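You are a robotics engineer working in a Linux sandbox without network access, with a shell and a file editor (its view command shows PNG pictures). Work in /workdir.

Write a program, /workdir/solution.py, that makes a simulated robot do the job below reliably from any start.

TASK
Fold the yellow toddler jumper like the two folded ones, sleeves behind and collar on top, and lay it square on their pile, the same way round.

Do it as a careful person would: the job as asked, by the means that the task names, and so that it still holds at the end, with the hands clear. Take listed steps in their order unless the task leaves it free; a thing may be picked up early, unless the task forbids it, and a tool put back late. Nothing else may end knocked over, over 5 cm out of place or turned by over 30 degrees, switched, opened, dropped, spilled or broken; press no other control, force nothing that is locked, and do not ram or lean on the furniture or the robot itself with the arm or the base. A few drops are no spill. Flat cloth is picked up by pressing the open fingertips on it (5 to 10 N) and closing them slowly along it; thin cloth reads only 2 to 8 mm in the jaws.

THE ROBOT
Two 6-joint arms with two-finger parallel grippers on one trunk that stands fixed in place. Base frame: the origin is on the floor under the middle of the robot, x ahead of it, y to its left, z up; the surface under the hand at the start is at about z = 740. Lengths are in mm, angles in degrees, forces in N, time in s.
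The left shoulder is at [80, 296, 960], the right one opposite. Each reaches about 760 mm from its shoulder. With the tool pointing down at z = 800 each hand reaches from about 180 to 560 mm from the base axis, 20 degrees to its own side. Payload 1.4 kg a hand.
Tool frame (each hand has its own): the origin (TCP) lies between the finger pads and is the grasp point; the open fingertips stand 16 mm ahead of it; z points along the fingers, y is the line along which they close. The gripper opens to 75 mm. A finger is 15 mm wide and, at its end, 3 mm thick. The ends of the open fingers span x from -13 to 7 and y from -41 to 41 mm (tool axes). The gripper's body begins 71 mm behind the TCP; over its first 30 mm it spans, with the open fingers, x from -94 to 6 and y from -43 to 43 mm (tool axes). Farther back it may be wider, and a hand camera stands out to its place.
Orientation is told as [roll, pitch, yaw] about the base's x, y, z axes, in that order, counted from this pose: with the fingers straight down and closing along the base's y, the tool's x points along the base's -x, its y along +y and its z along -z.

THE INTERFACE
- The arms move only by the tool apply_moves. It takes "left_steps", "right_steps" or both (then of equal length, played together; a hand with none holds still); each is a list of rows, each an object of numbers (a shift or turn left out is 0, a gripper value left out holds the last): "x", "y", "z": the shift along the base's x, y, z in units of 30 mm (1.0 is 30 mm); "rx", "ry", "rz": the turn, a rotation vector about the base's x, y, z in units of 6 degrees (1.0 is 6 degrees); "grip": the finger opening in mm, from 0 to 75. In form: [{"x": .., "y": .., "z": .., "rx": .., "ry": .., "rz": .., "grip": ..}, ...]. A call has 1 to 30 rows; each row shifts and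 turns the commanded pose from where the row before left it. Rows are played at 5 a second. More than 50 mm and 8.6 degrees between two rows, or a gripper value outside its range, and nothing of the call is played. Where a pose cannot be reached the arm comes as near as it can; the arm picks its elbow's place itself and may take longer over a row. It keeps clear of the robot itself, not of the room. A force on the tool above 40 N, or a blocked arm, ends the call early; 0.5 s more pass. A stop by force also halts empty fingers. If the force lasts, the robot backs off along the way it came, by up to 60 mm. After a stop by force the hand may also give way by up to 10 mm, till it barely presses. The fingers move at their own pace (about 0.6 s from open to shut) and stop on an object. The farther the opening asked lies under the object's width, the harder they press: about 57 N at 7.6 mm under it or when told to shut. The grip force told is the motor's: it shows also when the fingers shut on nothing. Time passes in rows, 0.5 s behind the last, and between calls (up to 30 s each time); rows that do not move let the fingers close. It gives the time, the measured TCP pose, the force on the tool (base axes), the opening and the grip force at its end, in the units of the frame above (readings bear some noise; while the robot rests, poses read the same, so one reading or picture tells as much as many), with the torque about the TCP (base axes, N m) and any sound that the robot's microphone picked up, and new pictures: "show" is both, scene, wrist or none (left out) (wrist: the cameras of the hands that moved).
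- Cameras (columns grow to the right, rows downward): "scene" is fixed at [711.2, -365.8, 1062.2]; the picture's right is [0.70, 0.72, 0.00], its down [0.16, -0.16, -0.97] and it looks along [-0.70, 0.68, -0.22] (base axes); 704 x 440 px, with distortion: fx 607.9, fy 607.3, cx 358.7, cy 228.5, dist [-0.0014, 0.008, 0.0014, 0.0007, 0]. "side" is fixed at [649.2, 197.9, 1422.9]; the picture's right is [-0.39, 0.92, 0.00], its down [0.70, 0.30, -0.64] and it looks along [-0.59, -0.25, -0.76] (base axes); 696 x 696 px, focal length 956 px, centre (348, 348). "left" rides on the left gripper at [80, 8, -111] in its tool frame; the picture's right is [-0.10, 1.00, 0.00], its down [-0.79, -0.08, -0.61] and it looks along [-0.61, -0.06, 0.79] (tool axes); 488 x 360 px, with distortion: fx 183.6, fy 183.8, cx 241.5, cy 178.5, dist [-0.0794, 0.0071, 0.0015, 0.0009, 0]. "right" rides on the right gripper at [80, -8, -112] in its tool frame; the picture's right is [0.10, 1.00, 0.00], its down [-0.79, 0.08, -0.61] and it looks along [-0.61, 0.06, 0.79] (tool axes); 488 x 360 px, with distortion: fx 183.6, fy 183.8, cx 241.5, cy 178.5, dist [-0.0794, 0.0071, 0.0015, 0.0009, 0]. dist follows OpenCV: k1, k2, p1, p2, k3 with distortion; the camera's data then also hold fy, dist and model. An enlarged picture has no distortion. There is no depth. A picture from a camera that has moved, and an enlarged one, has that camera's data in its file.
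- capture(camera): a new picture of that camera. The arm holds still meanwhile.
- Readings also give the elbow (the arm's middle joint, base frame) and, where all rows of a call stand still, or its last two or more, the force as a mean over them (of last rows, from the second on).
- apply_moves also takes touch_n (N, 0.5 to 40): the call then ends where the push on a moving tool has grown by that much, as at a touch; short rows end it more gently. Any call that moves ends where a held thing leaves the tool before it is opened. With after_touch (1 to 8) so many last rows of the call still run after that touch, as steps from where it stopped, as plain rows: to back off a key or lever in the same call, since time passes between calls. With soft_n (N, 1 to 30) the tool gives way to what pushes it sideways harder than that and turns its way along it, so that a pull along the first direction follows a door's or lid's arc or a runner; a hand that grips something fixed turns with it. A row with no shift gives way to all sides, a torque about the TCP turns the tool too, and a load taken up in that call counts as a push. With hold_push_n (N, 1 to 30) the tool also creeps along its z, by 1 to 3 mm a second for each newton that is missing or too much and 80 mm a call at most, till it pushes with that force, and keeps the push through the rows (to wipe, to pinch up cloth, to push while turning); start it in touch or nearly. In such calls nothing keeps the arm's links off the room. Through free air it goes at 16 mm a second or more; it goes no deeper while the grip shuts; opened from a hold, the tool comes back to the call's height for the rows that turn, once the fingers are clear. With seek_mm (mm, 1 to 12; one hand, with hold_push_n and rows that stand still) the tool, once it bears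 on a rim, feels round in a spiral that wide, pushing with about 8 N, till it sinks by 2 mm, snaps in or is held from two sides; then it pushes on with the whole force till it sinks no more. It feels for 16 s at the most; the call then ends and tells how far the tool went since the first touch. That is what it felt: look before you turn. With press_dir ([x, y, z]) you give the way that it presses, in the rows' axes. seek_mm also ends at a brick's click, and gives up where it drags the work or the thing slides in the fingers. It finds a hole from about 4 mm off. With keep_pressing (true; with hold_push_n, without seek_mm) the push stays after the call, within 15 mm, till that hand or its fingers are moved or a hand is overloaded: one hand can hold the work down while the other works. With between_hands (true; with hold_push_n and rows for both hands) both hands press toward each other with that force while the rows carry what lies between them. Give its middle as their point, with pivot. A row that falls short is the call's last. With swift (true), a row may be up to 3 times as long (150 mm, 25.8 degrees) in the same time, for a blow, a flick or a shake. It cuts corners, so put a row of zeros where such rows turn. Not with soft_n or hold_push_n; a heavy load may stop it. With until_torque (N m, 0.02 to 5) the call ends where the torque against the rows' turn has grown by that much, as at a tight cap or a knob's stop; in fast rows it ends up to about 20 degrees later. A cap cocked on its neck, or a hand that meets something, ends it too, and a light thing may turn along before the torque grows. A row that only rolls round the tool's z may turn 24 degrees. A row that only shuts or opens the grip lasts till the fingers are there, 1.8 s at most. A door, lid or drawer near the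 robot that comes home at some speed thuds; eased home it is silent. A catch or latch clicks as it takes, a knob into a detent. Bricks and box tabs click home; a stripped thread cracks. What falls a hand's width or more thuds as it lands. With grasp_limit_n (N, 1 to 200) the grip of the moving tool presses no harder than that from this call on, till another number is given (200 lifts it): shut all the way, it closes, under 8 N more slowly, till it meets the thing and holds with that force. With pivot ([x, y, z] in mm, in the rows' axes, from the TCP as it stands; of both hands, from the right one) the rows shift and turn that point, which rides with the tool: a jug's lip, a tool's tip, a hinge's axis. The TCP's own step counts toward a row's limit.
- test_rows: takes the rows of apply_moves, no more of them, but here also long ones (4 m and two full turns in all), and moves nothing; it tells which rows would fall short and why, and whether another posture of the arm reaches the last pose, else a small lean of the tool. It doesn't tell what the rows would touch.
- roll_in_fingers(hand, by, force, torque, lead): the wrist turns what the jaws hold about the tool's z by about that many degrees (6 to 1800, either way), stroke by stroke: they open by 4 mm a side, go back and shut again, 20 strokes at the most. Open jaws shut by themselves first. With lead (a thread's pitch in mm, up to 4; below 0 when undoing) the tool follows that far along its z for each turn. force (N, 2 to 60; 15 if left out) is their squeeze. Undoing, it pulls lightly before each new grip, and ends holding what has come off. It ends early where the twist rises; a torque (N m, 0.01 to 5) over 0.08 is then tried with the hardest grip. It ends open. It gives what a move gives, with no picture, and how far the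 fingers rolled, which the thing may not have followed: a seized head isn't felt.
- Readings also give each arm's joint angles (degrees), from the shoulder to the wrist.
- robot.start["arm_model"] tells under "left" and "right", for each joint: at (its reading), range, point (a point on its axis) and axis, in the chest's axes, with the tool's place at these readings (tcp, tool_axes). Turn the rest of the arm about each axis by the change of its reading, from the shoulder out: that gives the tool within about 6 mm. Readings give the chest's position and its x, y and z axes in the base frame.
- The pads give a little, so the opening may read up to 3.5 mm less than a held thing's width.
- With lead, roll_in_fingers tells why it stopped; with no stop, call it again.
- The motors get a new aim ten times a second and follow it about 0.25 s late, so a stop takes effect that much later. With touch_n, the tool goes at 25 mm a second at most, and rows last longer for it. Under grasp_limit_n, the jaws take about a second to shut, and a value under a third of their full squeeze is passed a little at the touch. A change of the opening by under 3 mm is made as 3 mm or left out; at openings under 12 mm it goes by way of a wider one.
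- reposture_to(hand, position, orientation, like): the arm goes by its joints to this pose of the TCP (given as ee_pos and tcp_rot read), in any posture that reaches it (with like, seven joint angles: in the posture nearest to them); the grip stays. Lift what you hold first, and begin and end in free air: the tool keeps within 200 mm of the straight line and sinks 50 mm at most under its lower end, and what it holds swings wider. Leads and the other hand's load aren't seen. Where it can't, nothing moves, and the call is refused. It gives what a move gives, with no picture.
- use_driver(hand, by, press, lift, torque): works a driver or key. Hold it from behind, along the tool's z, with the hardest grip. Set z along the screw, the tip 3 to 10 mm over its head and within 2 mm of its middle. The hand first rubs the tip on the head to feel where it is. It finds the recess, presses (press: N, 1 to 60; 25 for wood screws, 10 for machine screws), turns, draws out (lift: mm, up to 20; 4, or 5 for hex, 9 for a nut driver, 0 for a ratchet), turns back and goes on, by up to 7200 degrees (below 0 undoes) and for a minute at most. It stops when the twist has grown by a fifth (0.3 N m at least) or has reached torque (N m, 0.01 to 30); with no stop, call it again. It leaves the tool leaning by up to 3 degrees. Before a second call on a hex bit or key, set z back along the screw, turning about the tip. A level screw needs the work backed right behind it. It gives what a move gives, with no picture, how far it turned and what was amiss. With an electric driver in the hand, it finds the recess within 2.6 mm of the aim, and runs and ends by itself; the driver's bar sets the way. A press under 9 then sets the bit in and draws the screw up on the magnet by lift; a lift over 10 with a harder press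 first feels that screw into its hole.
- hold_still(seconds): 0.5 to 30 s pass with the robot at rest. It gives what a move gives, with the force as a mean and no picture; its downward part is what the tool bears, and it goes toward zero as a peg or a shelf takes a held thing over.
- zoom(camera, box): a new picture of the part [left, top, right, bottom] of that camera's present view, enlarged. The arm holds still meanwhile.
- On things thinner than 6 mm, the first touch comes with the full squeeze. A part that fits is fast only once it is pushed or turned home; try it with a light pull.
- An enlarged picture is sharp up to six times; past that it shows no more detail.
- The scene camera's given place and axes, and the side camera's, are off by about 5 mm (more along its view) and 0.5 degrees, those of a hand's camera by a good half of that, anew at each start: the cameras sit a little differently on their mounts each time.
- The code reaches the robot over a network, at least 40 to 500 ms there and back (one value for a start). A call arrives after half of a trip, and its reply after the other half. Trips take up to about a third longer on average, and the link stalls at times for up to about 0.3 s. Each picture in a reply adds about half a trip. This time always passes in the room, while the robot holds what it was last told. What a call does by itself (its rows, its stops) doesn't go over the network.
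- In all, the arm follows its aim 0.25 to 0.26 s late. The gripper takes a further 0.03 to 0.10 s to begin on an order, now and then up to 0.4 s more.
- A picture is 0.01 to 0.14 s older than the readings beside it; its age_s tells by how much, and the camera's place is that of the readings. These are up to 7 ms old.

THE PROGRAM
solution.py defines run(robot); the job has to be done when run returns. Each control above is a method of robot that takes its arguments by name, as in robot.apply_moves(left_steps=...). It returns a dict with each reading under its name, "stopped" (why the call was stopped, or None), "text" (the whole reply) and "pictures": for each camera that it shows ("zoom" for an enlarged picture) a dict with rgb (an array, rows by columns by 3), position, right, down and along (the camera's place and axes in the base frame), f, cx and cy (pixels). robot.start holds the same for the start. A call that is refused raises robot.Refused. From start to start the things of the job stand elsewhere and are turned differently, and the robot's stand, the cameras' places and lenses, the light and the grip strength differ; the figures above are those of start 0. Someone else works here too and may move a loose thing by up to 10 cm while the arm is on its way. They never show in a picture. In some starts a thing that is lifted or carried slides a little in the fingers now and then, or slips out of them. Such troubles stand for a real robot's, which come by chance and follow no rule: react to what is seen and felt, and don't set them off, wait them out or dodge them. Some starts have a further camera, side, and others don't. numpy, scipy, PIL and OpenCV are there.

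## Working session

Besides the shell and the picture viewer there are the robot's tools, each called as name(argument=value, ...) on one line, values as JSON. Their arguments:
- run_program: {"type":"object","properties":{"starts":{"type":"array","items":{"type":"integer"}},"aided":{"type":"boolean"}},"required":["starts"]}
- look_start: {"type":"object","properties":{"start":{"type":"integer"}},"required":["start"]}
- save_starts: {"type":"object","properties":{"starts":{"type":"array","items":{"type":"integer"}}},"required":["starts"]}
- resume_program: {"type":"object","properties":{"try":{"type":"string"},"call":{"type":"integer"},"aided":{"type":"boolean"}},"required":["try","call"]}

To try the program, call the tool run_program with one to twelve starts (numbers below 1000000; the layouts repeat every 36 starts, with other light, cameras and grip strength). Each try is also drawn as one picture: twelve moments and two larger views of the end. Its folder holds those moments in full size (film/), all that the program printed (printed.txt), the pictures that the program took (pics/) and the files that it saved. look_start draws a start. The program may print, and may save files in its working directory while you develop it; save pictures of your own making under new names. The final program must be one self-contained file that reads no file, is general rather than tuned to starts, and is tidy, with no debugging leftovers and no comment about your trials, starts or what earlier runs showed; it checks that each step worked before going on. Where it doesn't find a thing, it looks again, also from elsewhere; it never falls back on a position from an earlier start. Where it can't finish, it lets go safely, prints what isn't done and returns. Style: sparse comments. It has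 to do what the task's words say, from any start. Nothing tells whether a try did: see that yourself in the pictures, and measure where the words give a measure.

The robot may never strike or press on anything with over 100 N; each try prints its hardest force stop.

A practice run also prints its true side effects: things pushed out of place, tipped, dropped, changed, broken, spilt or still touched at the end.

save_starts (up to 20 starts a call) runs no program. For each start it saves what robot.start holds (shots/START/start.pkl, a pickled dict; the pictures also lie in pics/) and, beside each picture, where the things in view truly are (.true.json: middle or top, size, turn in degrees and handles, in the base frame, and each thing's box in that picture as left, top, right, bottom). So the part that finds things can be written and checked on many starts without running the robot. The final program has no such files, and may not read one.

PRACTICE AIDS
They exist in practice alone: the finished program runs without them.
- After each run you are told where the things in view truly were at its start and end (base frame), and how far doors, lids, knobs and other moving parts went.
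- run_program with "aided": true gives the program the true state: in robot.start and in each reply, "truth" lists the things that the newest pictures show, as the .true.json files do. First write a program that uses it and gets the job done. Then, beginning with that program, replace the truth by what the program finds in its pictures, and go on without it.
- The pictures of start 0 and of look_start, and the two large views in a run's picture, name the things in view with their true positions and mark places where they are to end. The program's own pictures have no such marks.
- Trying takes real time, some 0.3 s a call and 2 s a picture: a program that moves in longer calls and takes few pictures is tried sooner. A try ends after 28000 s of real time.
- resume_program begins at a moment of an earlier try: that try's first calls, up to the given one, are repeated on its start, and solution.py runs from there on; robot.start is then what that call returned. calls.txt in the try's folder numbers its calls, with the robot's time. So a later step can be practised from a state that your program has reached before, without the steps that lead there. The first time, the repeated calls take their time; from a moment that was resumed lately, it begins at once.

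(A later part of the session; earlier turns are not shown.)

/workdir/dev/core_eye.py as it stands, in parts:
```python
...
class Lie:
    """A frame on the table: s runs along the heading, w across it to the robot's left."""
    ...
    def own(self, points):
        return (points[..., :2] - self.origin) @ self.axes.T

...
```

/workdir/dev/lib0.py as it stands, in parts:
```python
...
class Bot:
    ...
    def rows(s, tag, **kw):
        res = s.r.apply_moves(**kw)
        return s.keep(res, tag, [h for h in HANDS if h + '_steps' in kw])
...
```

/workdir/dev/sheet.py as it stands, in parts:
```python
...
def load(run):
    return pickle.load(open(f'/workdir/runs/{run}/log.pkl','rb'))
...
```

run_program(starts=[84,85,86,87,88,89,90,91,92,93,94,95], aided=true)

```text
start 84: the program ran to its end; ended at 227 s after 82 calls; force stops 0; side effects: none; picture: runs/029_start84/film.png
truly, at the start (base frame, mm): yellow toddler jumper middle [463.0, 50.0, 742.0], its own corners (two of the hem, then the upper outer ends) [[362.0, 403.0, 746.0], [362.0, -303.0, 746.0], [605.0, -115.0, 741.0], [605.0, 214.0, 741.0]], the middle of its top edge [646.0, 50.0, 742.0], 100% lying open; folded toddler jumper middle [402.0, -454.0, 778.0], turned -89.0 degrees; folded toddler jumper middle [396.0, -447.0, 753.0], turned -91.0 degrees
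truly, at the end (base frame, mm): yellow toddler jumper middle [381.0, -450.0, 804.0], its own corners (two of the hem, then the upper outer ends) [[425.0, -405.0, 797.0], [402.0, -506.0, 796.0], [446.0, -532.0, 801.0], [461.0, -399.0, 797.0]], the middle of its top edge [486.0, -462.0, 793.0], 25% lying open; folded toddler jumper middle [402.0, -454.0, 778.0], turned -89.0 degrees; folded toddler jumper middle [396.0, -447.0, 753.0], turned -91.0 degrees; green muslin middle [458.0, -751.0, 758.0], its own corners [[446.0, -754.0, 741.0], [420.0, -832.0, 741.0], [526.0, -805.0, 741.0], [557.0, -673.0, 741.0]], 29% lying open

start 85: the program ran to its end; ended at 229 s after 82 calls; force stops 0; side effects: none; picture: runs/029_start85/film.png
truly, at the start (base frame, mm): yellow toddler jumper middle [413.0, -50.0, 742.0], its own corners (two of the hem, then the upper outer ends) [[312.0, 303.0, 746.0], [312.0, -403.0, 746.0], [555.0, -215.0, 741.0], [555.0, 114.0, 741.0]], the middle of its top edge [596.0, -50.0, 742.0], 100% lying open; folded toddler jumper middle [352.0, -554.0, 778.0], turned -89.0 degrees; folded toddler jumper middle [346.0, -547.0, 753.0], turned -91.0 degrees
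truly, at the end (base frame, mm): yellow toddler jumper middle [333.0, -561.0, 804.0], its own corners (two of the hem, then the upper outer ends) [[365.0, -522.0, 797.0], [365.0, -603.0, 800.0], [406.0, -634.0, 806.0], [406.0, -533.0, 796.0]], the middle of its top edge [435.0, -574.0, 803.0], 25% lying open; folded toddler jumper middle [352.0, -554.0, 778.0], turned -89.0 degrees; folded toddler jumper middle [346.0, -547.0, 753.0], turned -91.0 degrees; green muslin middle [408.0, -851.0, 758.0], its own corners [[396.0, -854.0, 741.0], [370.0, -932.0, 741.0], [476.0, -905.0, 741.0], [507.0, -773.0, 741.0]], 29% lying open

start 86: the program ran to its end; ended at 200 s after 82 calls; force stops 0; side effects: none; picture: runs/029_start86/film.png
truly, at the start (base frame, mm): yellow toddler jumper middle [363.0, -50.0, 742.0], its own corners (two of the hem, then the upper outer ends) [[262.0, 303.0, 746.0], [262.0, -403.0, 746.0], [505.0, -214.0, 741.0], [505.0, 114.0, 741.0]], the middle of its top edge [546.0, -50.0, 742.0], 100% lying open; folded toddler jumper middle [302.0, -554.0, 778.0], turned -89.0 degrees
truly, at the end (base frame, mm): yellow toddler jumper middle [282.0, -558.0, 805.0], its own corners (two of the hem, then the upper outer ends) [[261.0, -464.0, 806.0], [326.0, -594.0, 799.0], [359.0, -611.0, 805.0], [357.0, -520.0, 799.0]], the middle of its top edge [385.0, -562.0, 795.0], 22% lying open; folded toddler jumper middle [296.0, -547.0, 753.0], turned -91.0 degrees; green muslin middle [358.0, -851.0, 758.0], its own corners [[346.0, -854.0, 741.0], [320.0, -932.0, 741.0], [426.0, -905.0, 741.0], [457.0, -773.0, 741.0]], 29% lying open

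start 87: the program ran to its end; ended at 227 s after 82 calls; force stops 0; side effects: none; picture: runs/029_start87/film.png
truly, at the start (base frame, mm): yellow toddler jumper middle [463.0, -100.0, 742.0], its own corners (two of the hem, then the upper outer ends) [[362.0, 253.0, 746.0], [362.0, -453.0, 746.0], [605.0, -265.0, 741.0], [605.0, 64.0, 741.0]], the middle of its top edge [646.0, -100.0, 742.0], 100% lying open; folded toddler jumper middle [402.0, -604.0, 778.0], turned -89.0 degrees; folded toddler jumper middle [396.0, -597.0, 753.0], turned -91.0 degrees
truly, at the end (base frame, mm): yellow toddler jumper middle [386.0, -609.0, 805.0], its own corners (two of the hem, then the upper outer ends) [[416.0, -572.0, 799.0], [444.0, -658.0, 805.0], [468.0, -661.0, 803.0], [455.0, -565.0, 796.0]], the middle of its top edge [489.0, -600.0, 798.0], 24% lying open; folded toddler jumper middle [402.0, -604.0, 778.0], turned -89.0 degrees; folded toddler jumper middle [396.0, -597.0, 753.0], turned -91.0 degrees; green muslin middle [458.0, -901.0, 758.0], its own corners [[446.0, -904.0, 741.0], [420.0, -982.0, 741.0], [526.0, -955.0, 741.0], [557.0, -823.0, 741.0]], 29% lying open

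start 88: the program ran to its end; ended at 226 s after 91 calls; force stops 1, the hardest at 40 N; side effects: none; picture: runs/029_start88/film.png
truly, at the start (base frame, mm): yellow toddler jumper middle [413.0, 50.0, 742.0], its own corners (two of the hem, then the upper outer ends) [[312.0, 403.0, 746.0], [312.0, -303.0, 746.0], [555.0, -115.0, 741.0], [555.0, 214.0, 741.0]], the middle of its top edge [596.0, 50.0, 742.0], 100% lying open; folded toddler jumper middle [352.0, -454.0, 778.0], turned -89.0 degrees; folded toddler jumper middle [346.0, -447.0, 753.0], turned -91.0 degrees
truly, at the end (base frame, mm): yellow toddler jumper middle [333.0, -458.0, 804.0], its own corners (two of the hem, then the upper outer ends) [[381.0, -415.0, 796.0], [315.0, -553.0, 802.0], [405.0, -501.0, 803.0], [405.0, -432.0, 796.0]], the middle of its top edge [431.0, -471.0, 799.0], 24% lying open; folded toddler jumper middle [352.0, -454.0, 778.0], turned -89.0 degrees; folded toddler jumper middle [346.0, -447.0, 753.0], turned -91.0 degrees; green muslin middle [408.0, -751.0, 758.0], its own corners [[396.0, -754.0, 741.0], [370.0, -832.0, 741.0], [476.0, -805.0, 741.0], [507.0, -673.0, 741.0]], 29% lying open
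fold_in_half was cut short: stopped in row 5 (left hand): the force on the tool passed its limit at 40 N (the readings are from after the stop); the commanded pose is now the measured one

start 89: the program ran to its end; ended at 210 s after 82 calls; force stops 0; side effects: none; picture: runs/029_start89/film.png
truly, at the start (base frame, mm): yellow toddler jumper middle [413.0, 0.0, 742.0], its own corners (two of the hem, then the upper outer ends) [[312.0, 353.0, 746.0], [312.0, -353.0, 746.0], [555.0, -165.0, 741.0], [555.0, 164.0, 741.0]], the middle of its top edge [596.0, 0.0, 742.0], 100% lying open; folded toddler jumper middle [352.0, -504.0, 778.0], turned -89.0 degrees; folded toddler jumper middle [346.0, -497.0, 753.0], turned -91.0 degrees
truly, at the end (base frame, mm): yellow toddler jumper middle [325.0, -508.0, 805.0], its own corners (two of the hem, then the upper outer ends) [[300.0, -403.0, 795.0], [283.0, -604.0, 791.0], [401.0, -554.0, 803.0], [407.0, -472.0, 797.0]], the middle of its top edge [432.0, -518.0, 800.0], 24% lying open; folded toddler jumper middle [352.0, -504.0, 778.0], turned -89.0 degrees; folded toddler jumper middle [346.0, -497.0, 753.0], turned -91.0 degrees; green muslin middle [408.0, -801.0, 758.0], its own corners [[396.0, -804.0, 741.0], [370.0, -882.0, 741.0], [476.0, -855.0, 741.0], [507.0, -723.0, 741.0]], 29% lying open

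start 90: the program ran to its end; ended at 211 s after 82 calls; force stops 0; side effects: none; picture: runs/029_start90/film.png
truly, at the start (base frame, mm): yellow toddler jumper middle [363.0, -100.0, 742.0], its own corners (two of the hem, then the upper outer ends) [[262.0, 253.0, 746.0], [262.0, -453.0, 746.0], [505.0, -264.0, 741.0], [505.0, 64.0, 741.0]], the middle of its top edge [546.0, -100.0, 742.0], 100% lying open; folded toddler jumper middle [302.0, -604.0, 778.0], turned -89.0 degrees; folded toddler jumper middle [296.0, -597.0, 753.0], turned -91.0 degrees
truly, at the end (base frame, mm): yellow toddler jumper middle [276.0, -609.0, 804.0], its own corners (two of the hem, then the upper outer ends) [[311.0, -557.0, 796.0], [236.0, -707.0, 791.0], [326.0, -693.0, 804.0], [349.0, -576.0, 796.0]], the middle of its top edge [377.0, -619.0, 808.0], 26% lying open; folded toddler jumper middle [302.0, -604.0, 778.0], turned -89.0 degrees; folded toddler jumper middle [296.0, -597.0, 753.0], turned -91.0 degrees; green muslin middle [358.0, -901.0, 758.0], its own corners [[346.0, -904.0, 741.0], [320.0, -982.0, 741.0], [426.0, -955.0, 741.0], [457.0, -823.0, 741.0]], 29% lying open

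start 91: the program ran to its end; ended at 214 s after 82 calls; force stops 0; side effects: none; picture: runs/029_start91/film.png
truly, at the start (base frame, mm): yellow toddler jumper middle [463.0, -50.0, 742.0], its own corners (two of the hem, then the upper outer ends) [[362.0, 303.0, 746.0], [362.0, -403.0, 746.0], [605.0, -215.0, 741.0], [605.0, 114.0, 741.0]], the middle of its top edge [646.0, -50.0, 742.0], 100% lying open; folded toddler jumper middle [402.0, -554.0, 778.0], turned -89.0 degrees; folded toddler jumper middle [396.0, -547.0, 753.0], turned -91.0 degrees
truly, at the end (base frame, mm): yellow toddler jumper middle [380.0, -554.0, 805.0], its own corners (two of the hem, then the upper outer ends) [[416.0, -518.0, 796.0], [347.0, -654.0, 793.0], [454.0, -607.0, 803.0], [459.0, -498.0, 800.0]], the middle of its top edge [484.0, -562.0, 799.0], 24% lying open; folded toddler jumper middle [402.0, -554.0, 778.0], turned -89.0 degrees; folded toddler jumper middle [396.0, -547.0, 753.0], turned -91.0 degrees; green muslin middle [458.0, -851.0, 758.0], its own corners [[446.0, -854.0, 741.0], [420.0, -932.0, 741.0], [526.0, -905.0, 741.0], [557.0, -773.0, 741.0]], 29% lying open

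start 92: the program ran to its end; ended at 244 s after 86 calls; force stops 0; side effects: none; picture: runs/029_start92/film.png
truly, at the start (base frame, mm): yellow toddler jumper middle [363.0, 50.0, 742.0], its own corners (two of the hem, then the upper outer ends) [[262.0, 403.0, 746.0], [262.0, -303.0, 746.0], [505.0, -114.0, 741.0], [505.0, 214.0, 741.0]], the middle of its top edge [546.0, 50.0, 742.0], 100% lying open; folded toddler jumper middle [302.0, -454.0, 778.0], turned -89.0 degrees; folded toddler jumper middle [296.0, -447.0, 753.0], turned -91.0 degrees
truly, at the end (base frame, mm): yellow toddler jumper middle [279.0, -457.0, 804.0], its own corners (two of the hem, then the upper outer ends) [[318.0, -412.0, 799.0], [331.0, -486.0, 800.0], [348.0, -503.0, 802.0], [354.0, -420.0, 797.0]], the middle of its top edge [380.0, -479.0, 796.0], 24% lying open; folded toddler jumper middle [298.0, -454.0, 778.0], turned -89.0 degrees; folded toddler jumper middle [293.0, -447.0, 753.0], turned -92.0 degrees; green muslin middle [358.0, -751.0, 758.0], its own corners [[346.0, -754.0, 741.0], [320.0, -832.0, 741.0], [426.0, -805.0, 741.0], [457.0, -673.0, 741.0]], 29% lying open

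start 93: the program ran to its end; ended at 202 s after 82 calls; force stops 0; side effects: none; picture: runs/029_start93/film.png
truly, at the start (base frame, mm): yellow toddler jumper middle [463.0, 50.0, 742.0], its own corners (two of the hem, then the upper outer ends) [[362.0, 403.0, 746.0], [362.0, -303.0, 746.0], [605.0, -115.0, 741.0], [605.0, 214.0, 741.0]], the middle of its top edge [646.0, 50.0, 742.0], 100% lying open; folded toddler jumper middle [402.0, -454.0, 778.0], turned -89.0 degrees
truly, at the end (base frame, mm): yellow toddler jumper middle [383.0, -454.0, 804.0], its own corners (two of the hem, then the upper outer ends) [[430.0, -424.0, 796.0], [435.0, -503.0, 807.0], [450.0, -492.0, 806.0], [446.0, -411.0, 797.0]], the middle of its top edge [477.0, -465.0, 799.0], 23% lying open; folded toddler jumper middle [402.0, -454.0, 778.0], turned -89.0 degrees; folded toddler jumper middle [396.0, -447.0, 753.0], turned -91.0 degrees; green muslin middle [458.0, -751.0, 758.0], its own corners [[446.0, -754.0, 741.0], [420.0, -832.0, 741.0], [526.0, -805.0, 741.0], [557.0, -673.0, 741.0]], 29% lying open

start 94: the program ran to its end; ended at 218 s after 82 calls; force stops 0; side effects: none; picture: runs/029_start94/film.png
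truly, at the start (base frame, mm): yellow toddler jumper middle [413.0, -50.0, 742.0], its own corners (two of the hem, then the upper outer ends) [[312.0, 303.0, 746.0], [312.0, -403.0, 746.0], [555.0, -215.0, 741.0], [555.0, 114.0, 741.0]], the middle of its top edge [596.0, -50.0, 742.0], 100% lying open; folded toddler jumper middle [352.0, -554.0, 778.0], turned -89.0 degrees; folded toddler jumper middle [346.0, -547.0, 753.0], turned -91.0 degrees
truly, at the end (base frame, mm): yellow toddler jumper middle [327.0, -549.0, 804.0], its own corners (two of the hem, then the upper outer ends) [[368.0, -500.0, 798.0], [378.0, -593.0, 804.0], [393.0, -609.0, 807.0], [380.0, -479.0, 802.0]], the middle of its top edge [428.0, -547.0, 799.0], 25% lying open; folded toddler jumper middle [352.0, -554.0, 778.0], turned -89.0 degrees; folded toddler jumper middle [346.0, -547.0, 753.0], turned -91.0 degrees; green muslin middle [408.0, -851.0, 758.0], its own corners [[396.0, -854.0, 741.0], [370.0, -932.0, 741.0], [476.0, -905.0, 741.0], [507.0, -773.0, 741.0]], 29% lying open

start 95: the program ran to its end; ended at 258 s after 104 calls; force stops 0; side effects: none; picture: runs/029_start95/film.png
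truly, at the start (base frame, mm): yellow toddler jumper middle [363.0, -50.0, 742.0], its own corners (two of the hem, then the upper outer ends) [[262.0, 303.0, 746.0], [262.0, -403.0, 746.0], [505.0, -214.0, 741.0], [505.0, 114.0, 741.0]], the middle of its top edge [546.0, -50.0, 742.0], 100% lying open; folded toddler jumper middle [302.0, -554.0, 778.0], turned -89.0 degrees; folded toddler jumper middle [296.0, -547.0, 753.0], turned -91.0 degrees
truly, at the end (base frame, mm): yellow toddler jumper middle [285.0, -555.0, 805.0], its own corners (two of the hem, then the upper outer ends) [[294.0, -475.0, 807.0], [334.0, -619.0, 809.0], [364.0, -605.0, 808.0], [349.0, -509.0, 798.0]], the middle of its top edge [384.0, -559.0, 796.0], 23% lying open; folded toddler jumper middle [302.0, -554.0, 778.0], turned -89.0 degrees; folded toddler jumper middle [296.0, -547.0, 753.0], turned -91.0 degrees; green muslin middle [358.0, -851.0, 758.0], its own corners [[346.0, -854.0, 741.0], [320.0, -932.0, 741.0], [426.0, -905.0, 741.0], [457.0, -773.0, 741.0]], 29% lying open
pick_up was cut short: the fingers did not shut evenly on the fold
```

```bash
cd /workdir/dev; cat > rep.sh <<'EOF'
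#!/bin/bash
# rep.sh RUN starts
N=$1; S=$2
python3 tv.py $N $S survey:2 230 1.4 7 c; cp ../v/a.png ../v/b.png
python3 tv.py $N $S survey:3 220 1.35 7 c; cp ../v/a.png ../v/c.png
python3 tv.py $N $S check_pile 150 0.92
for s in ${S//,/ }; do echo $s $(grep "NOTE" ../runs/${N}_start$s/log.txt | grep "variant\|widths\|turn in\|pinch\|cuff\|packet\|clamp\|on pile\|STOP\|NOTE end\|FAIL" | sed 's/NOTE //; s/{.*//; s/pinch /p/; s/widths //; s/turn in //; s/, /,/g; s/middle //' | tail -n +1 | awk '!(/^\[\[/ && !seen++)' | tr '\n' ';' | cut -c1-760); done
EOF
chmod +x rep.sh; ./rep.sh 029 84,85,86,87,88,89,90,91,92,93,94,95
```

```text
84 variant 1 ;p0 [2.6,3.5];p0 [2.0,2.6];[[158,176,196,200,177,162,117],[152,193,212,218,186,165,130]];left [180. 203. 170. -16.];p0 [4.1];right [180. 219. 170. -32.];p0 [3.8];[[95,86,84,88,87,92,93],[94,93,93,97,99,105,107]];p0 [2.0,1.7];packet [536. 16.] yaw 9.5 size 175 x 205 out 11;clamp 9.0;end 30 50;on pile [ 396. -447.] yaw 3.0 size 172 x 201 out 10 off [-3. 1.];
85 variant 2 ;p0 [3.6,3.9];p0 [2.1,2.1];[[164,203,223,233,217,198,133],[152,180,197,204,185,169,121]];left [180. 230. 170. -43.];p0 [3.9];right [180. 203. 170. -16.];p0 [3.9];[[91,86,87,90,96,102,106],[91,90,87,89,89,91,90]];p0 [3.6,3.9];packet [530. 17.] yaw 14.5 size 176 x 199 out 8;clamp 7.8;end 30 50;on pile [ 349. -558.] yaw 0.9 size 171 x 197 out 10 off [ 0. -5.];
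86 variant 0 ;p0 [3.2,3.5];p0 [2.6,2.6];[[164,186,198,204,187,176,131],[152,173,190,192,172,159,124]];left [180. 207. 170. -20.];p0 [3.5];right [180. 195. 170. -8.];p0 [4.6];[[90,82,76,77,89,84,83],[85,87,84,84,87,87,88]];p0 [3.2,3.2];packet [537. 17.] yaw 14.5 size 172 x 185 out 7;clamp 9.0;end 30 50;on pile [ 294. -563.] yaw 0.4 size 168 x 180 out 9 off [-2. -6.];
87 variant 0 ;p0 [3.5,3.5];p0 [2.3,2.7];[[166,189,206,215,194,183,132],[155,179,195,201,179,161,121]];left [180. 217. 170. -30.];p0 [3.9];right [180. 200. 170. -13.];p0 [4.3];[[86,83,82,82,88,97,102],[89,87,86,86,87,87,89]];p0 [2.3,2.0];packet [538. 19.] yaw 13.4 size 177 x 199 out 10;clamp 8.2;end 30 50;on pile [ 400. -606.] yaw 4.7 size 171 x 194 out 9 off [-1. -2.];
88 variant 2 ;p0 [3.6,3.2];p0 [2.0,2.4];[[156,187,206,217,200,182,124],[155,187,205,216,199,185,130]];left [180. 214. 170. -27.];p0 [4.0];right [180. 212. 170. -25.];p0 [4.4];[[87,87,84,87,89,94,97],[86,87,84,87,94,91,94]];STOP stopped in row 5 (left hand): the force on the tool passed its limit at 40 N (the readings are from after the stop); the commanded pose is now the measured one;p0 [2.8,2.4];packet [521. 28.] yaw 11.9 size 168 x 197 out 11;clamp 9.2;end 30 50;on pile [ 342. -455.] yaw 2.9 size 167 x 196 out 12 off [-2. -1.];
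89 variant 0 ;p0 [3.2,2.5];p0 [2.1,2.2];[[154,177,196,200,189,177,121],[163,187,205,213,196,183,132]];left [180. 205. 170. -18.];p0 [2.9];right [180. 212. 170. -25.];p0 [3.9];[[89,84,83,87,97,90,93],[88,87,86,88,98,90,90]];p0 [3.8,2.7];packet [531. 27.] yaw 11.1 size 174 x 195 out 12;clamp 10.8;end 30 50;on pile [ 343. -507.] yaw -1.8 size 172 x 182 out 13 off [-5. -6.];
90 variant 2 ;p0 [3.6,3.8];p0 [2.1,1.9];[[167,199,219,226,209,190,132],[129,182,195,189,180,171,125]];left [180. 228. 170. -41.];p0 [3.6];right [175. 199. 165. -12.];p0 [2.4];[[80,80,80,83,89,98,100],[102,100,99,107,108,102,104]];p0 [2.4,1.9];packet [524. 14.] yaw 11.5 size 167 x 212 out 15;clamp 12.6;end 30 50;on pile [ 288. -608.] yaw 0.5 size 168 x 206 out 12 off [-4. -1.];
91 variant 2 ;p0 [3.6,3.4];p0 [2.2,2.2];[[159,180,201,205,190,178,123],[148,192,210,216,207,185,170]];left [180. 210. 170. -23.];p0 [3.4];right [180. 213. 170. -26.];p0 [3.8];[[98,92,85,87,89,94,95],[89,90,89,90,103,92,97]];p0 [2.4,2.0];packet [523. 23.] yaw 11.0 size 176 x 200 out 9;clamp 8.5;end 30 50;on pile [ 396. -553.] yaw 1.3 size 170 x 191 out 10 off [-3. -2.];
92 variant 1 ;p0 [3.5,3.8];p0 [2.1,2.1];[[157,175,196,200,177,164,121],[168,187,208,210,190,175,133]];left [180. 201. 170. -14.];p0 [3.0];right [180. 211. 170. -24.];p0 [4.2];[[93,85,84,86,90,94,95],[89,86,82,85,88,89,90]];p0 [1.8,2.4];packet [528. 29.] yaw 12.0 size 169 x 194 out 14;clamp 8.3;end 8 50;on pile [ 290. -458.] yaw -0.4 size 168 x 192 out 10 off [-5. -3.];
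93 variant 0 ;p0 [3.4,3.7];p0 [2.2,2.2];[[161,185,203,206,185,169,127],[157,182,202,206,188,176,127]];left [180. 210. 170. -23.];p0 [3.7];right [180. 207. 170. -20.];p0 [4.0];[[89,85,88,91,91,97,100],[83,87,84,86,86,87,87]];p0 [1.6,2.8];packet [520. 26.] yaw 11.9 size 170 x 196 out 9;clamp 9.0;end 30 50;on pile [ 393. -454.] yaw -0.3 size 170 x 185 out 8 off [-3. -1.];
94 variant 1 ;p0 [3.5,3.5];p0 [2.3,2.3];[[157,170,192,186,173,165,128],[158,175,192,185,167,150,126]];left [175. 193. 165. -6.];p0 [1.6];right [175. 193. 165. -6.];p0 [3.9];[[105,100,96,98,99,102,103],[100,96,93,91,92,92,93]];p0 [2.3,2.0];packet [532. 26.] yaw 8.3 size 173 x 208 out 9;clamp 10.1;end 30 50;on pile [ 344. -552.] yaw 3.5 size 168 x 205 out 13 off [-6. 1.];
95 variant 1 ;p0 [3.8,2.8];p0 [2.2,2.2];[[165,183,203,207,187,174,130],[153,178,188,195,182,162,120]];left [180. 210. 170. -23.];p0 [3.6];right [180. 191. 170. -4.];p0 [3.2];[[91,81,79,81,84,88,88],[90,89,91,90,117,95,94]];cuff right [261. 107.];p0 [2.4];[[90,81,78,83,84,88,88],[90,90,92,91,92,95,94]];p0 [1.8,4.0];packet [540. 14.] yaw 16.6 size 170 x 192 out 10;clamp 24.0;STOP the fingers did not shut evenly on the fold;packet [543. 12.] yaw 16.2 size 170 x 191 out 9;clamp 7.6;end 30 50;on pile [ 295. -557.] yaw 0.4 size 167 x 187 out 10 off [-2. -1.];
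```

View /workdir/v/a.png

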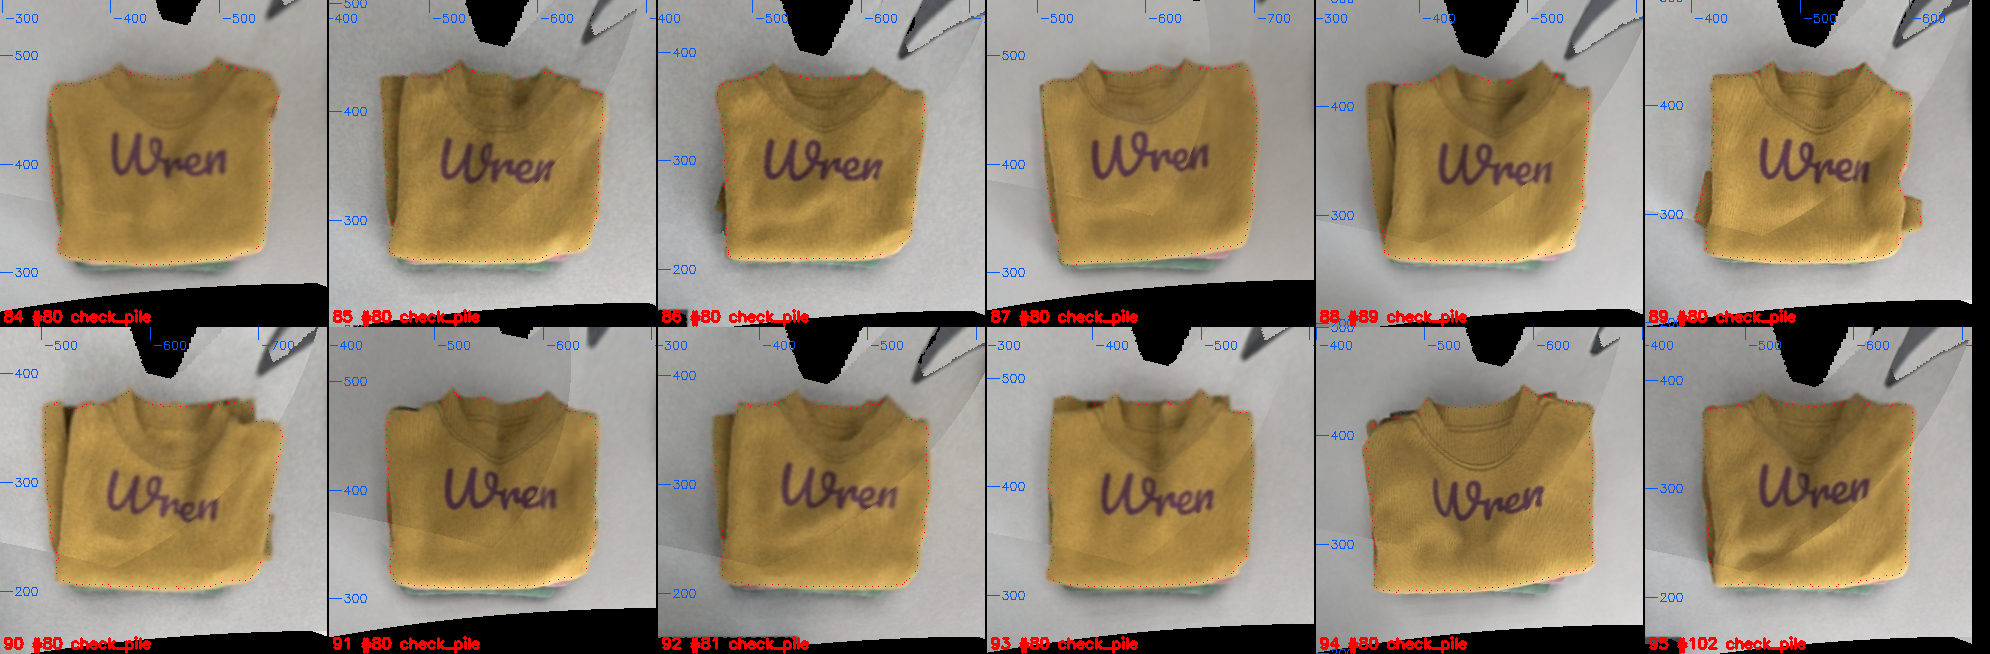

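View /workdir/v/c.png

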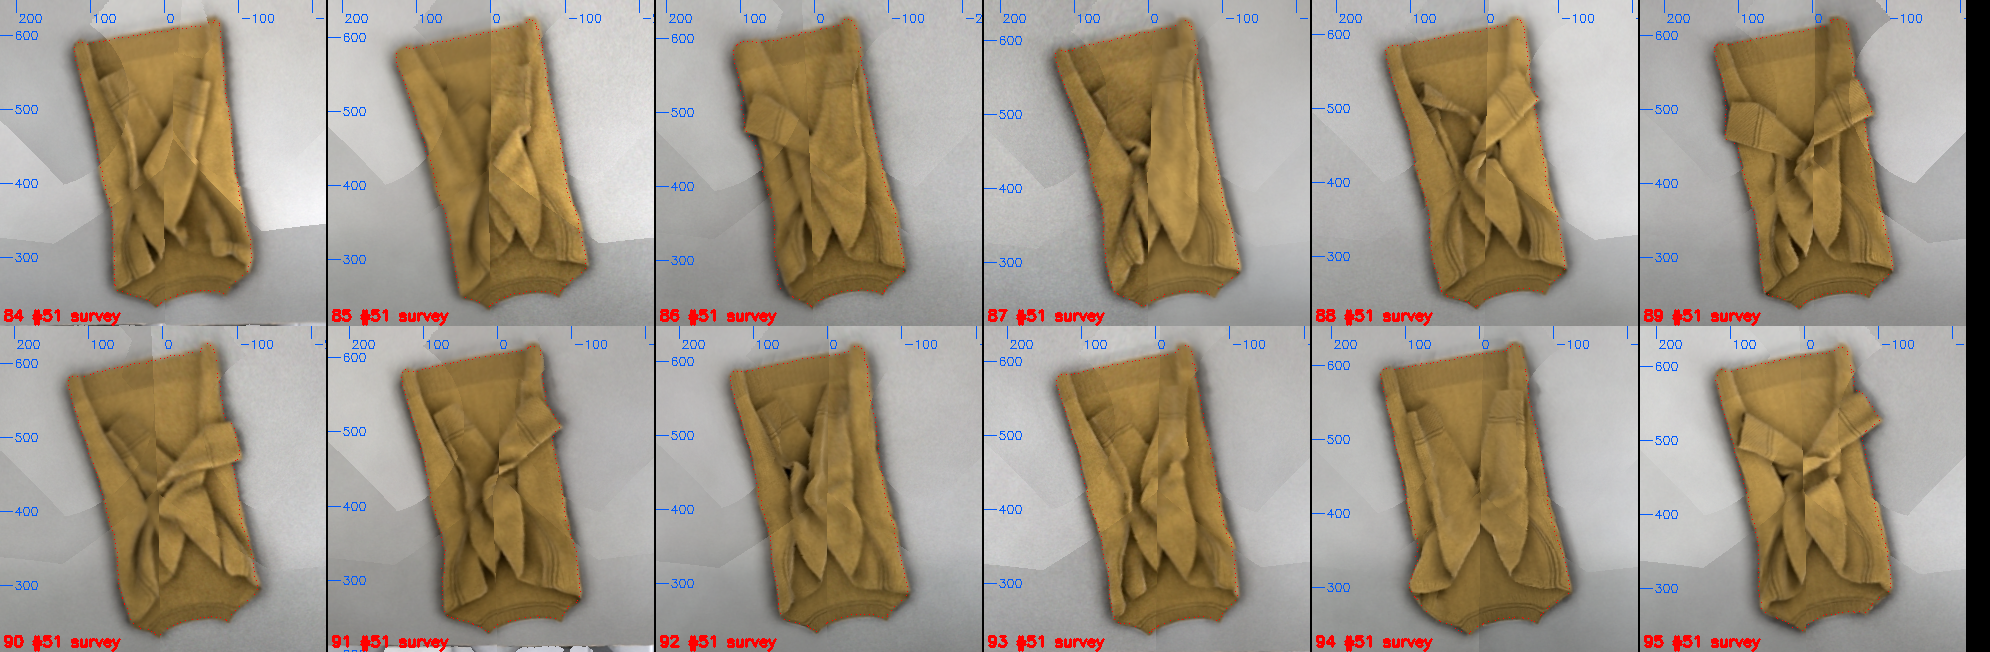

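View /workdir/v/b.png

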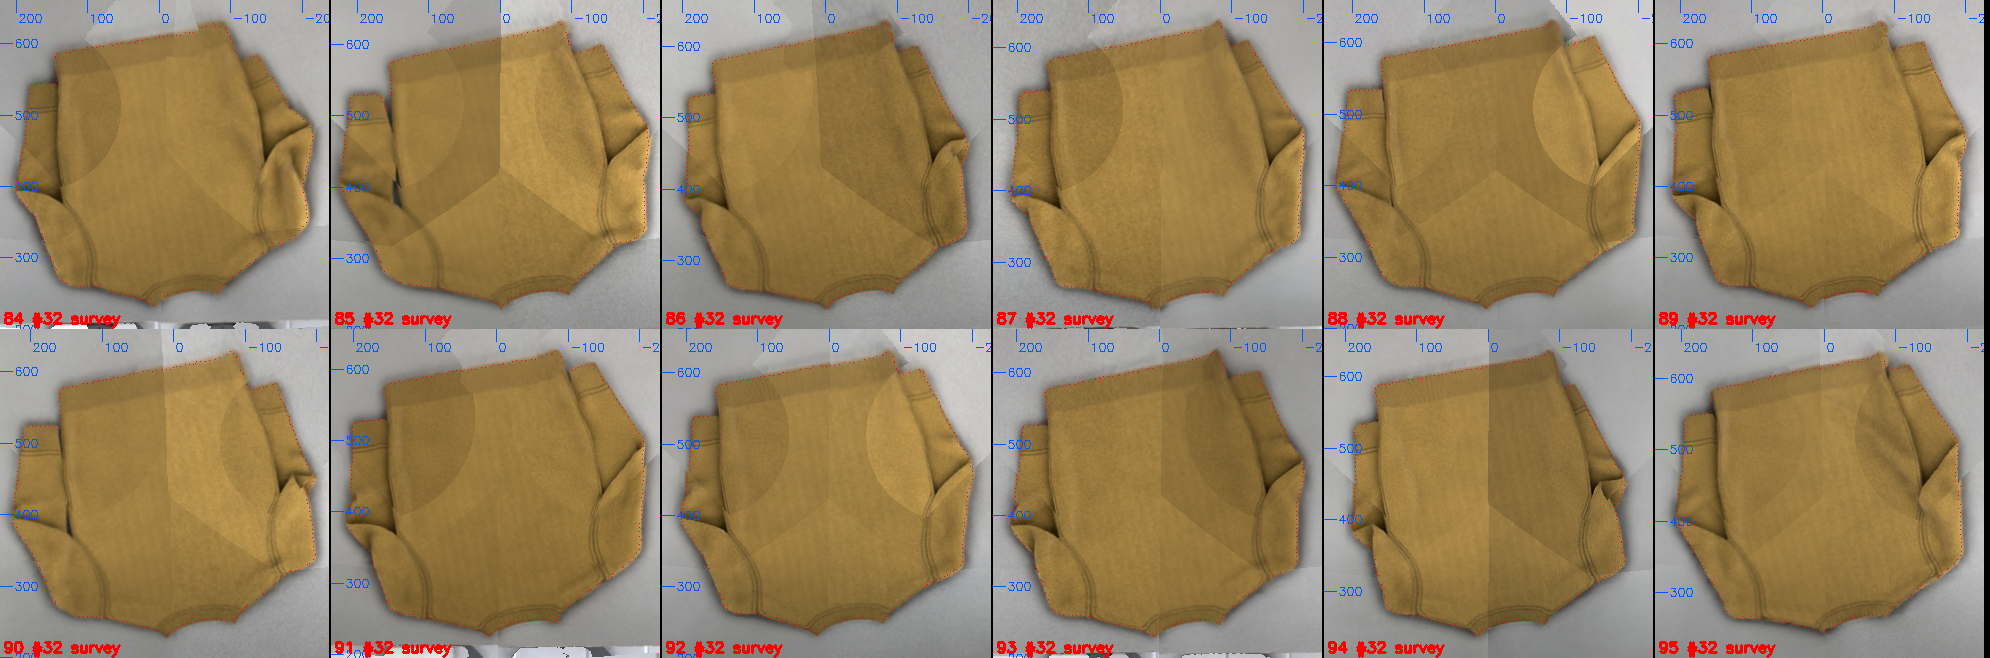

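```bash
cd /workdir/dev; cat > t41.py <<'EOF'
import sys,re,numpy as np
from sheet import load
n=sys.argv[1]
for s in sys.argv[2].split(','):
    st,log=load(f'{n}_start{s}'); y=p=None
    for t,r,e in log:
        for th in r.get('truth') or []:
            if th['name'].startswith('yellow'): y=th
            if th['name'].startswith('folded') and th['centre'][2]>770: p=th
    if s==sys.argv[2].split(',')[0] and len(sys.argv)>3: print(y,p)
    c=np.array(y['corners'])[:,:2]-p['centre'][:2]; e=[c[1]-c[0],c[2]-c[1]]; e.sort(key=lambda v:abs(v[1]))
    print(s,'size %.0f x %.0f'%tuple(np.linalg.norm(v) for v in e),'yaw %.0f'%np.degrees(np.arctan(e[0][1]/e[0][0])),'mid',c.mean(0).round(),'x %.0f..%.0f y %.0f..%.0f'%(c[:,0].min(),c[:,0].max(),c[:,1].min(),c[:,1].max()),'top',y['top_z'],'neck',(np.array(y['neck'][:2])-p['centre'][:2]))
EOF
python3 t41.py 029 84,85,86,87,88,89,90,91,92,93,94,95 v; python3 t41.py 028 36,37,38,40,41,42,43,45,46,47; grep -B6 -A3 "stopped in" ../runs/029_start88/log.txt | cut -c1-220
```

```text
{'name': 'yellow toddler jumper', 'centre': [381.0, -450.0, 804.0], 'corners': [[322.0, -545.0, 802.0], [482.0, -537.0, 793.0], [470.0, -344.0, 785.0], [320.0, -356.0, 804.0]], 'top_z': 834.0, 'own_corners': [[425.0, -405.0, 797.0], [402.0, -506.0, 796.0], [446.0, -532.0, 801.0], [461.0, -399.0, 797.0]], 'lies_open': 0.25, 'neck': [486.0, -462.0, 793.0]} {'name': 'folded toddler jumper', 'centre': [402.0, -454.0, 778.0], 'size': [184.0, 183.0, 26.0], 'yaw': -89.0, 'tilt': 0, 'foot_top_z': [766.0, 791.0]}
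84 size 160 x 193 yaw 3 mid [-4.  8.] x -82..80 y -91..110 top 834.0 neck [84. -8.]
85 size 161 x 190 yaw -1 mid [1. 4.] x -81..83 y -90..100 top 828.0 neck [ 83. -20.]
86 size 146 x 188 yaw -9 mid [-8. -6.] x -88..74 y -104..84 top 831.0 neck [83. -8.]
87 size 160 x 189 yaw -1 mid [-4.  2.] x -92..81 y -89..100 top 831.0 neck [87.  4.]
88 size 145 x 208 yaw -6 mid [-4.  0.] x -81..76 y -103..105 top 831.0 neck [ 79. -17.]
89 size 157 x 188 yaw -4 mid [-4. -9.] x -82..75 y -107..94 top 830.0 neck [ 80. -14.]
90 size 151 x 200 yaw 6 mid [2. 2.] x -86..83 y -106..110 top 830.0 neck [ 75. -15.]
91 size 145 x 198 yaw -7 mid [-5.  0.] x -81..77 y -103..95 top 829.0 neck [82. -8.]
92 size 153 x 206 yaw 3 mid [-8.  2.] x -89..73 y -106..100 top 825.0 neck [ 82. -25.]
93 size 166 x 166 yaw 2 mid [3. 7.] x -83..87 y -83..97 top 826.0 neck [ 75. -11.]
94 size 167 x 181 yaw 9 mid [-2. 13.] x -90..89 y -96..111 top 830.0 neck [76.  7.]
95 size 145 x 188 yaw -2 mid [-6. -1.] x -89..77 y -94..94 top 832.0 neck [82. -5.]
36 size 145 x 202 yaw -6 mid [ -9. -13.] x -88..69 y -117..85 top 828.0 neck [ 86. -29.]
37 size 173 x 189 yaw 3 mid [3. 1.] x -94..99 y -94..102 top 826.0 neck [101.   3.]
38 size 153 x 208 yaw 4 mid [-2. -9.] x -82..82 y -115..93 top 826.0 neck [ 96. -28.]
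40 size 167 x 162 yaw -2 mid [  5. -14.] x -82..96 y -102..82 top 825.0 neck [ 99. -27.]
41 size 174 x 139 yaw -8 mid [ 11. -11.] x -74..98 y -99..81 top 836.0 neck [ 94. -35.]
42 size 165 x 199 yaw 1 mid [ -8. -14.] x -88..77 y -117..81 top 832.0 neck [ 84. -15.]
43 size 154 x 194 yaw -5 mid [-5. -5.] x -86..74 y -103..91 top 831.0 neck [87. -6.]
45 size 152 x 201 yaw 6 mid [-0. -6.] x -82..86 y -106..94 top 827.0 neck [ 95. -21.]
46 size 164 x 172 yaw -4 mid [ -0. -12.] x -82..84 y -104..79 top 834.0 neck [ 90. -19.]
47 size 154 x 190 yaw -4 mid [-3. -8.] x -86..79 y -107..85 top 830.0 neck [89. -4.]
    l 6 tip [256.9  38.9 815.9] [8.6, -34.0, -89.7] err [2.6 2.2 0.4] F [-0.1, 0.1, -1.0] w 36.0 0.0
    r 6 tip [282.8 -84.6 818.6] [-12.4, -32.7, 114.0] err [ 2.7 -1.4  1.5] F [0.8, -0.5, 0.1] w 36.0 0.1
NOTE moved? 41 [3.5 4.7 5.4]
#56 fold_in_half/take/pinch apply_moves t=142.6 real 799 
    l 1 tip [257.1  38.9 775.1] [8.4, -33.8, -89.5] err [ 2.9  2.3 -0.5] F [0.0, -0.4, 0.8] w 36.0 0.1
    r 1 tip [283.  -85.2 777.2] [-12.4, -32.7, 113.9] err [ 2.8 -2.  -0.2] F [0.3, 0.2, 0.6] w 36.0 0.2
#57 fold_in_half/take/pinch apply_moves t=144.2 real 812 stopped in row 5 (left hand): the force on the tool passed its limit at 40 N (the readings are from after the stop); the commanded pose is now the measured one
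    l 6 tip [256.6  37.  753.5] [8.4, -33.9, -89.7] err [ 21.5 -24.5  22.1] F [0.5, 0.3, 0.6] w 36.0 0.2
    r 6 tip [283.7 -83.6 755.3] [-12.6, -32.7, 114.1] err [18.5 17.1 17.9] F [0.7, 0.1, 0.4] w 36.0 0.1
NOTE STOP stopped in row 5 (left hand): the force on the tool passed its limit at 40 N (the readings are from after the stop); the commanded pose is now the measured one
#58 set_down apply_moves t=145.3 real 823 
    l 2 tip [256.6  36.7 753.6] [8.4, -33.9, -89.8] err [-0.1 -0.2  0.3] F [0.5, -0.3, -0.4] w 36.0 0.1
    r 2 tip [283.8 -83.7 754.8] [-12.6, -32.7, 114.1] err [-0.4 -0.1  0.5] F [-0.2, 0.1, 0.9] w 36.0 0.1
```

```bash
cd /workdir/dev; grep -A3 "fold_in_half/take/pinch" ../runs/029_start88/log.txt | grep "  l \|  r " | cut -c1-150 | tail -8; cat > t42.py <<'EOF'
import sys,re,numpy as np
from sheet import load
exec(open('core_arm.py').read()+open('core_eye.py').read())
n=sys.argv[1]; rows=[]
for s in sys.argv[2].split(','):
    st,log=load(f'{n}_start{s}'); txt=open(f'../runs/{n}_start{s}/log.txt').read()
    box=lambda w:[float(v) for v in re.findall(r'NOTE %s middle \[\s*(\S+)\s+(\S+?)\s*\] yaw (\S+) size (\S+) x (\S+)'%w,txt)[-1]]
    def neck(tag,before):
        k=[i for i,(t,r,e) in enumerate(log) if t.startswith(tag)]; k=k[0] if before else len(log)
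        for t,r,e in log[:k][::-1]:
            for th in r.get('truth') or []:
                if th['name'].startswith('yellow'): return np.array(th['neck'][:2])
    S,P,O=box('strip'),box('packet'),box('on pile')
    pick='pick_up' if int(n)>28 else 'lay_on_pile'
    row=[Lie(*S[:3]).own(neck('fold_in_half',1))[1],Lie(*S[:3]).own(neck(pick,1))[1],Lie(*P[:3]).own(neck(pick,1))[1],Lie(*O[:3]).own(neck('check_pile',0))[1],P[2]-S[2],O[2],S[4],P[4],O[4]]
    rows.append(row); print(s,np.round(row))
print('neck w: strip, halved in strip frame, in packet frame, on pile; dyaw, yaw; widths',np.mean(rows,0).round(1))
EOF
python3 t42.py 029 84,85,86,87,88,89,90,91,92,93,94,95; python3 t42.py 028 36,37,38,40,41,42,43,45,46,47;  python3 t42.py 027 24,25,29,33
```

```text
    l 1 tip [257.7  37.7 775.4] [8.1, -33.9, -89.6] err [ 1.5  0.7 -0.2] F [-0.3, -0.6, 1.2] w 36.0 0.1
    r 1 tip [277.2 -83.3 777.5] [-12.2, -32.5, 113.9] err [-0.7  0.3  0.2] F [-0.4, 0.4, -0.4] w 36.0 0.1
    l 6 tip [256.2  37.1 751.8] [8.0, -33.8, -89.8] err [ 19.2 -24.7  20.4] F [-0.4, 4.3, 14.5] w 36.0 0.0
    r 6 tip [277.5 -83.9 753.1] [-11.7, -32.6, 113.6] err [14.5 17.3 15.6] F [-0.6, -1.9, 12.5] w 36.0 0.0
    l 9 tip [258.4  35.8 752.2] [8.4, -34.3, -90.2] err [ 20.5 -26.   20.7] F [-1.1, 0.6, 9.8] w 5.2 9.8
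    r 9 tip [279.8 -81.2 753.6] [-12.9, -33.1, 114.8] err [17.8 20.3 16.2] F [-1.8, -1.3, 10.6] w 4.0 8.6
    l 4 tip [256.7  35.7 767. ] [8.3, -34.3, -90.3] err [ 0.5 -1.3 -0.8] F [-0.7, -0.1, -0.5] w 2.8 54.9
    r 4 tip [278.1 -81.5 767.7] [-12.2, -33.4, 114.4] err [ 0.2  2.1 -1.9] F [0.8, 0.6, -0.7] w 2.4 54.9
84 [ -6. -10. -16. -20.   1.   3. 186. 205. 201.]
85 [  4.  -0.  -8. -17.   2.   1. 181. 199. 197.]
86 [  1.   9.   3.   0.   3.   0. 169. 185. 180.]
87 [  2.   3.  -3.  -1.   2.   5. 173. 199. 194.]
88 [ -7. -11. -17. -20.   1.   3. 183. 197. 196.]
89 [ -1.   2.   3.  -8.   0.  -2. 177. 195. 182.]
90 [  5.   3.  -2. -12.   0.   0. 184. 212. 206.]
91 [ -7.  -0.  -4. -11.   1.   1. 181. 200. 191.]
92 [ -5. -15. -19. -20.   1.  -0. 174. 194. 192.]
93 [ -2.  -4.  -6. -11.  -0.  -0. 176. 196. 185.]
94 [  2.  -3.  -0.  -0.  -3.   4. 193. 208. 205.]
95 [ -1.  -1.  -4.  -3.   5.   0. 177. 191. 187.]
neck w: strip, halved in strip frame, in packet frame, on pile; dyaw, yaw; widths [ -1.2  -2.4  -6.  -10.3   1.    1.3 179.5 198.4 193. ]
36 [-11. -12. -12. -18.   0.   4. 181. 195. 196.]
37 [ -0.   0.   0.  -4.   0.   4. 175. 191. 186.]
38 [ -9. -12. -22. -13.   6.  -1. 181. 202. 198.]
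40 [ -9. -10. -22. -19.   4.   0. 169. 193. 187.]
41 [ -4.  -9. -12. -21.  -2.  -0. 170. 196. 191.]
42 [ 10.   5.   7.   3.  -1.  -1. 183. 196. 195.]
43 [  5.  13.   0.  -1.   6.   2. 171. 188. 183.]
45 [ -4.  -5. -12. -12.   1.  -1. 165. 188. 187.]
46 [ -4.  -5. -11.  -7.   4.  -0. 171. 186. 179.]
47 [  5.   6.   1.   3.   1.  -0. 179. 199. 190.]
neck w: strip, halved in strip frame, in packet frame, on pile; dyaw, yaw; widths [ -1.9  -3.   -8.3  -8.9   2.    0.6 174.5 193.4 189.2]
24 [-10.  -9.  -8.  -4.  -1.   3. 198. 209. 204.]
25 [  1.   2.   4.  10.  -0.   6. 195. 205. 200.]
29 [ -2.  -7.  -6.  -6.  -0.   5. 194. 205. 208.]
33 [ -8.  -5.  -4.  -9.  -0.   5. 193. 206. 201.]
neck w: strip, halved in strip frame, in packet frame, on pile; dyaw, yaw; widths [ -4.9  -4.8  -3.4  -2.5  -0.5   4.7 195.  206.2 203.2]
```

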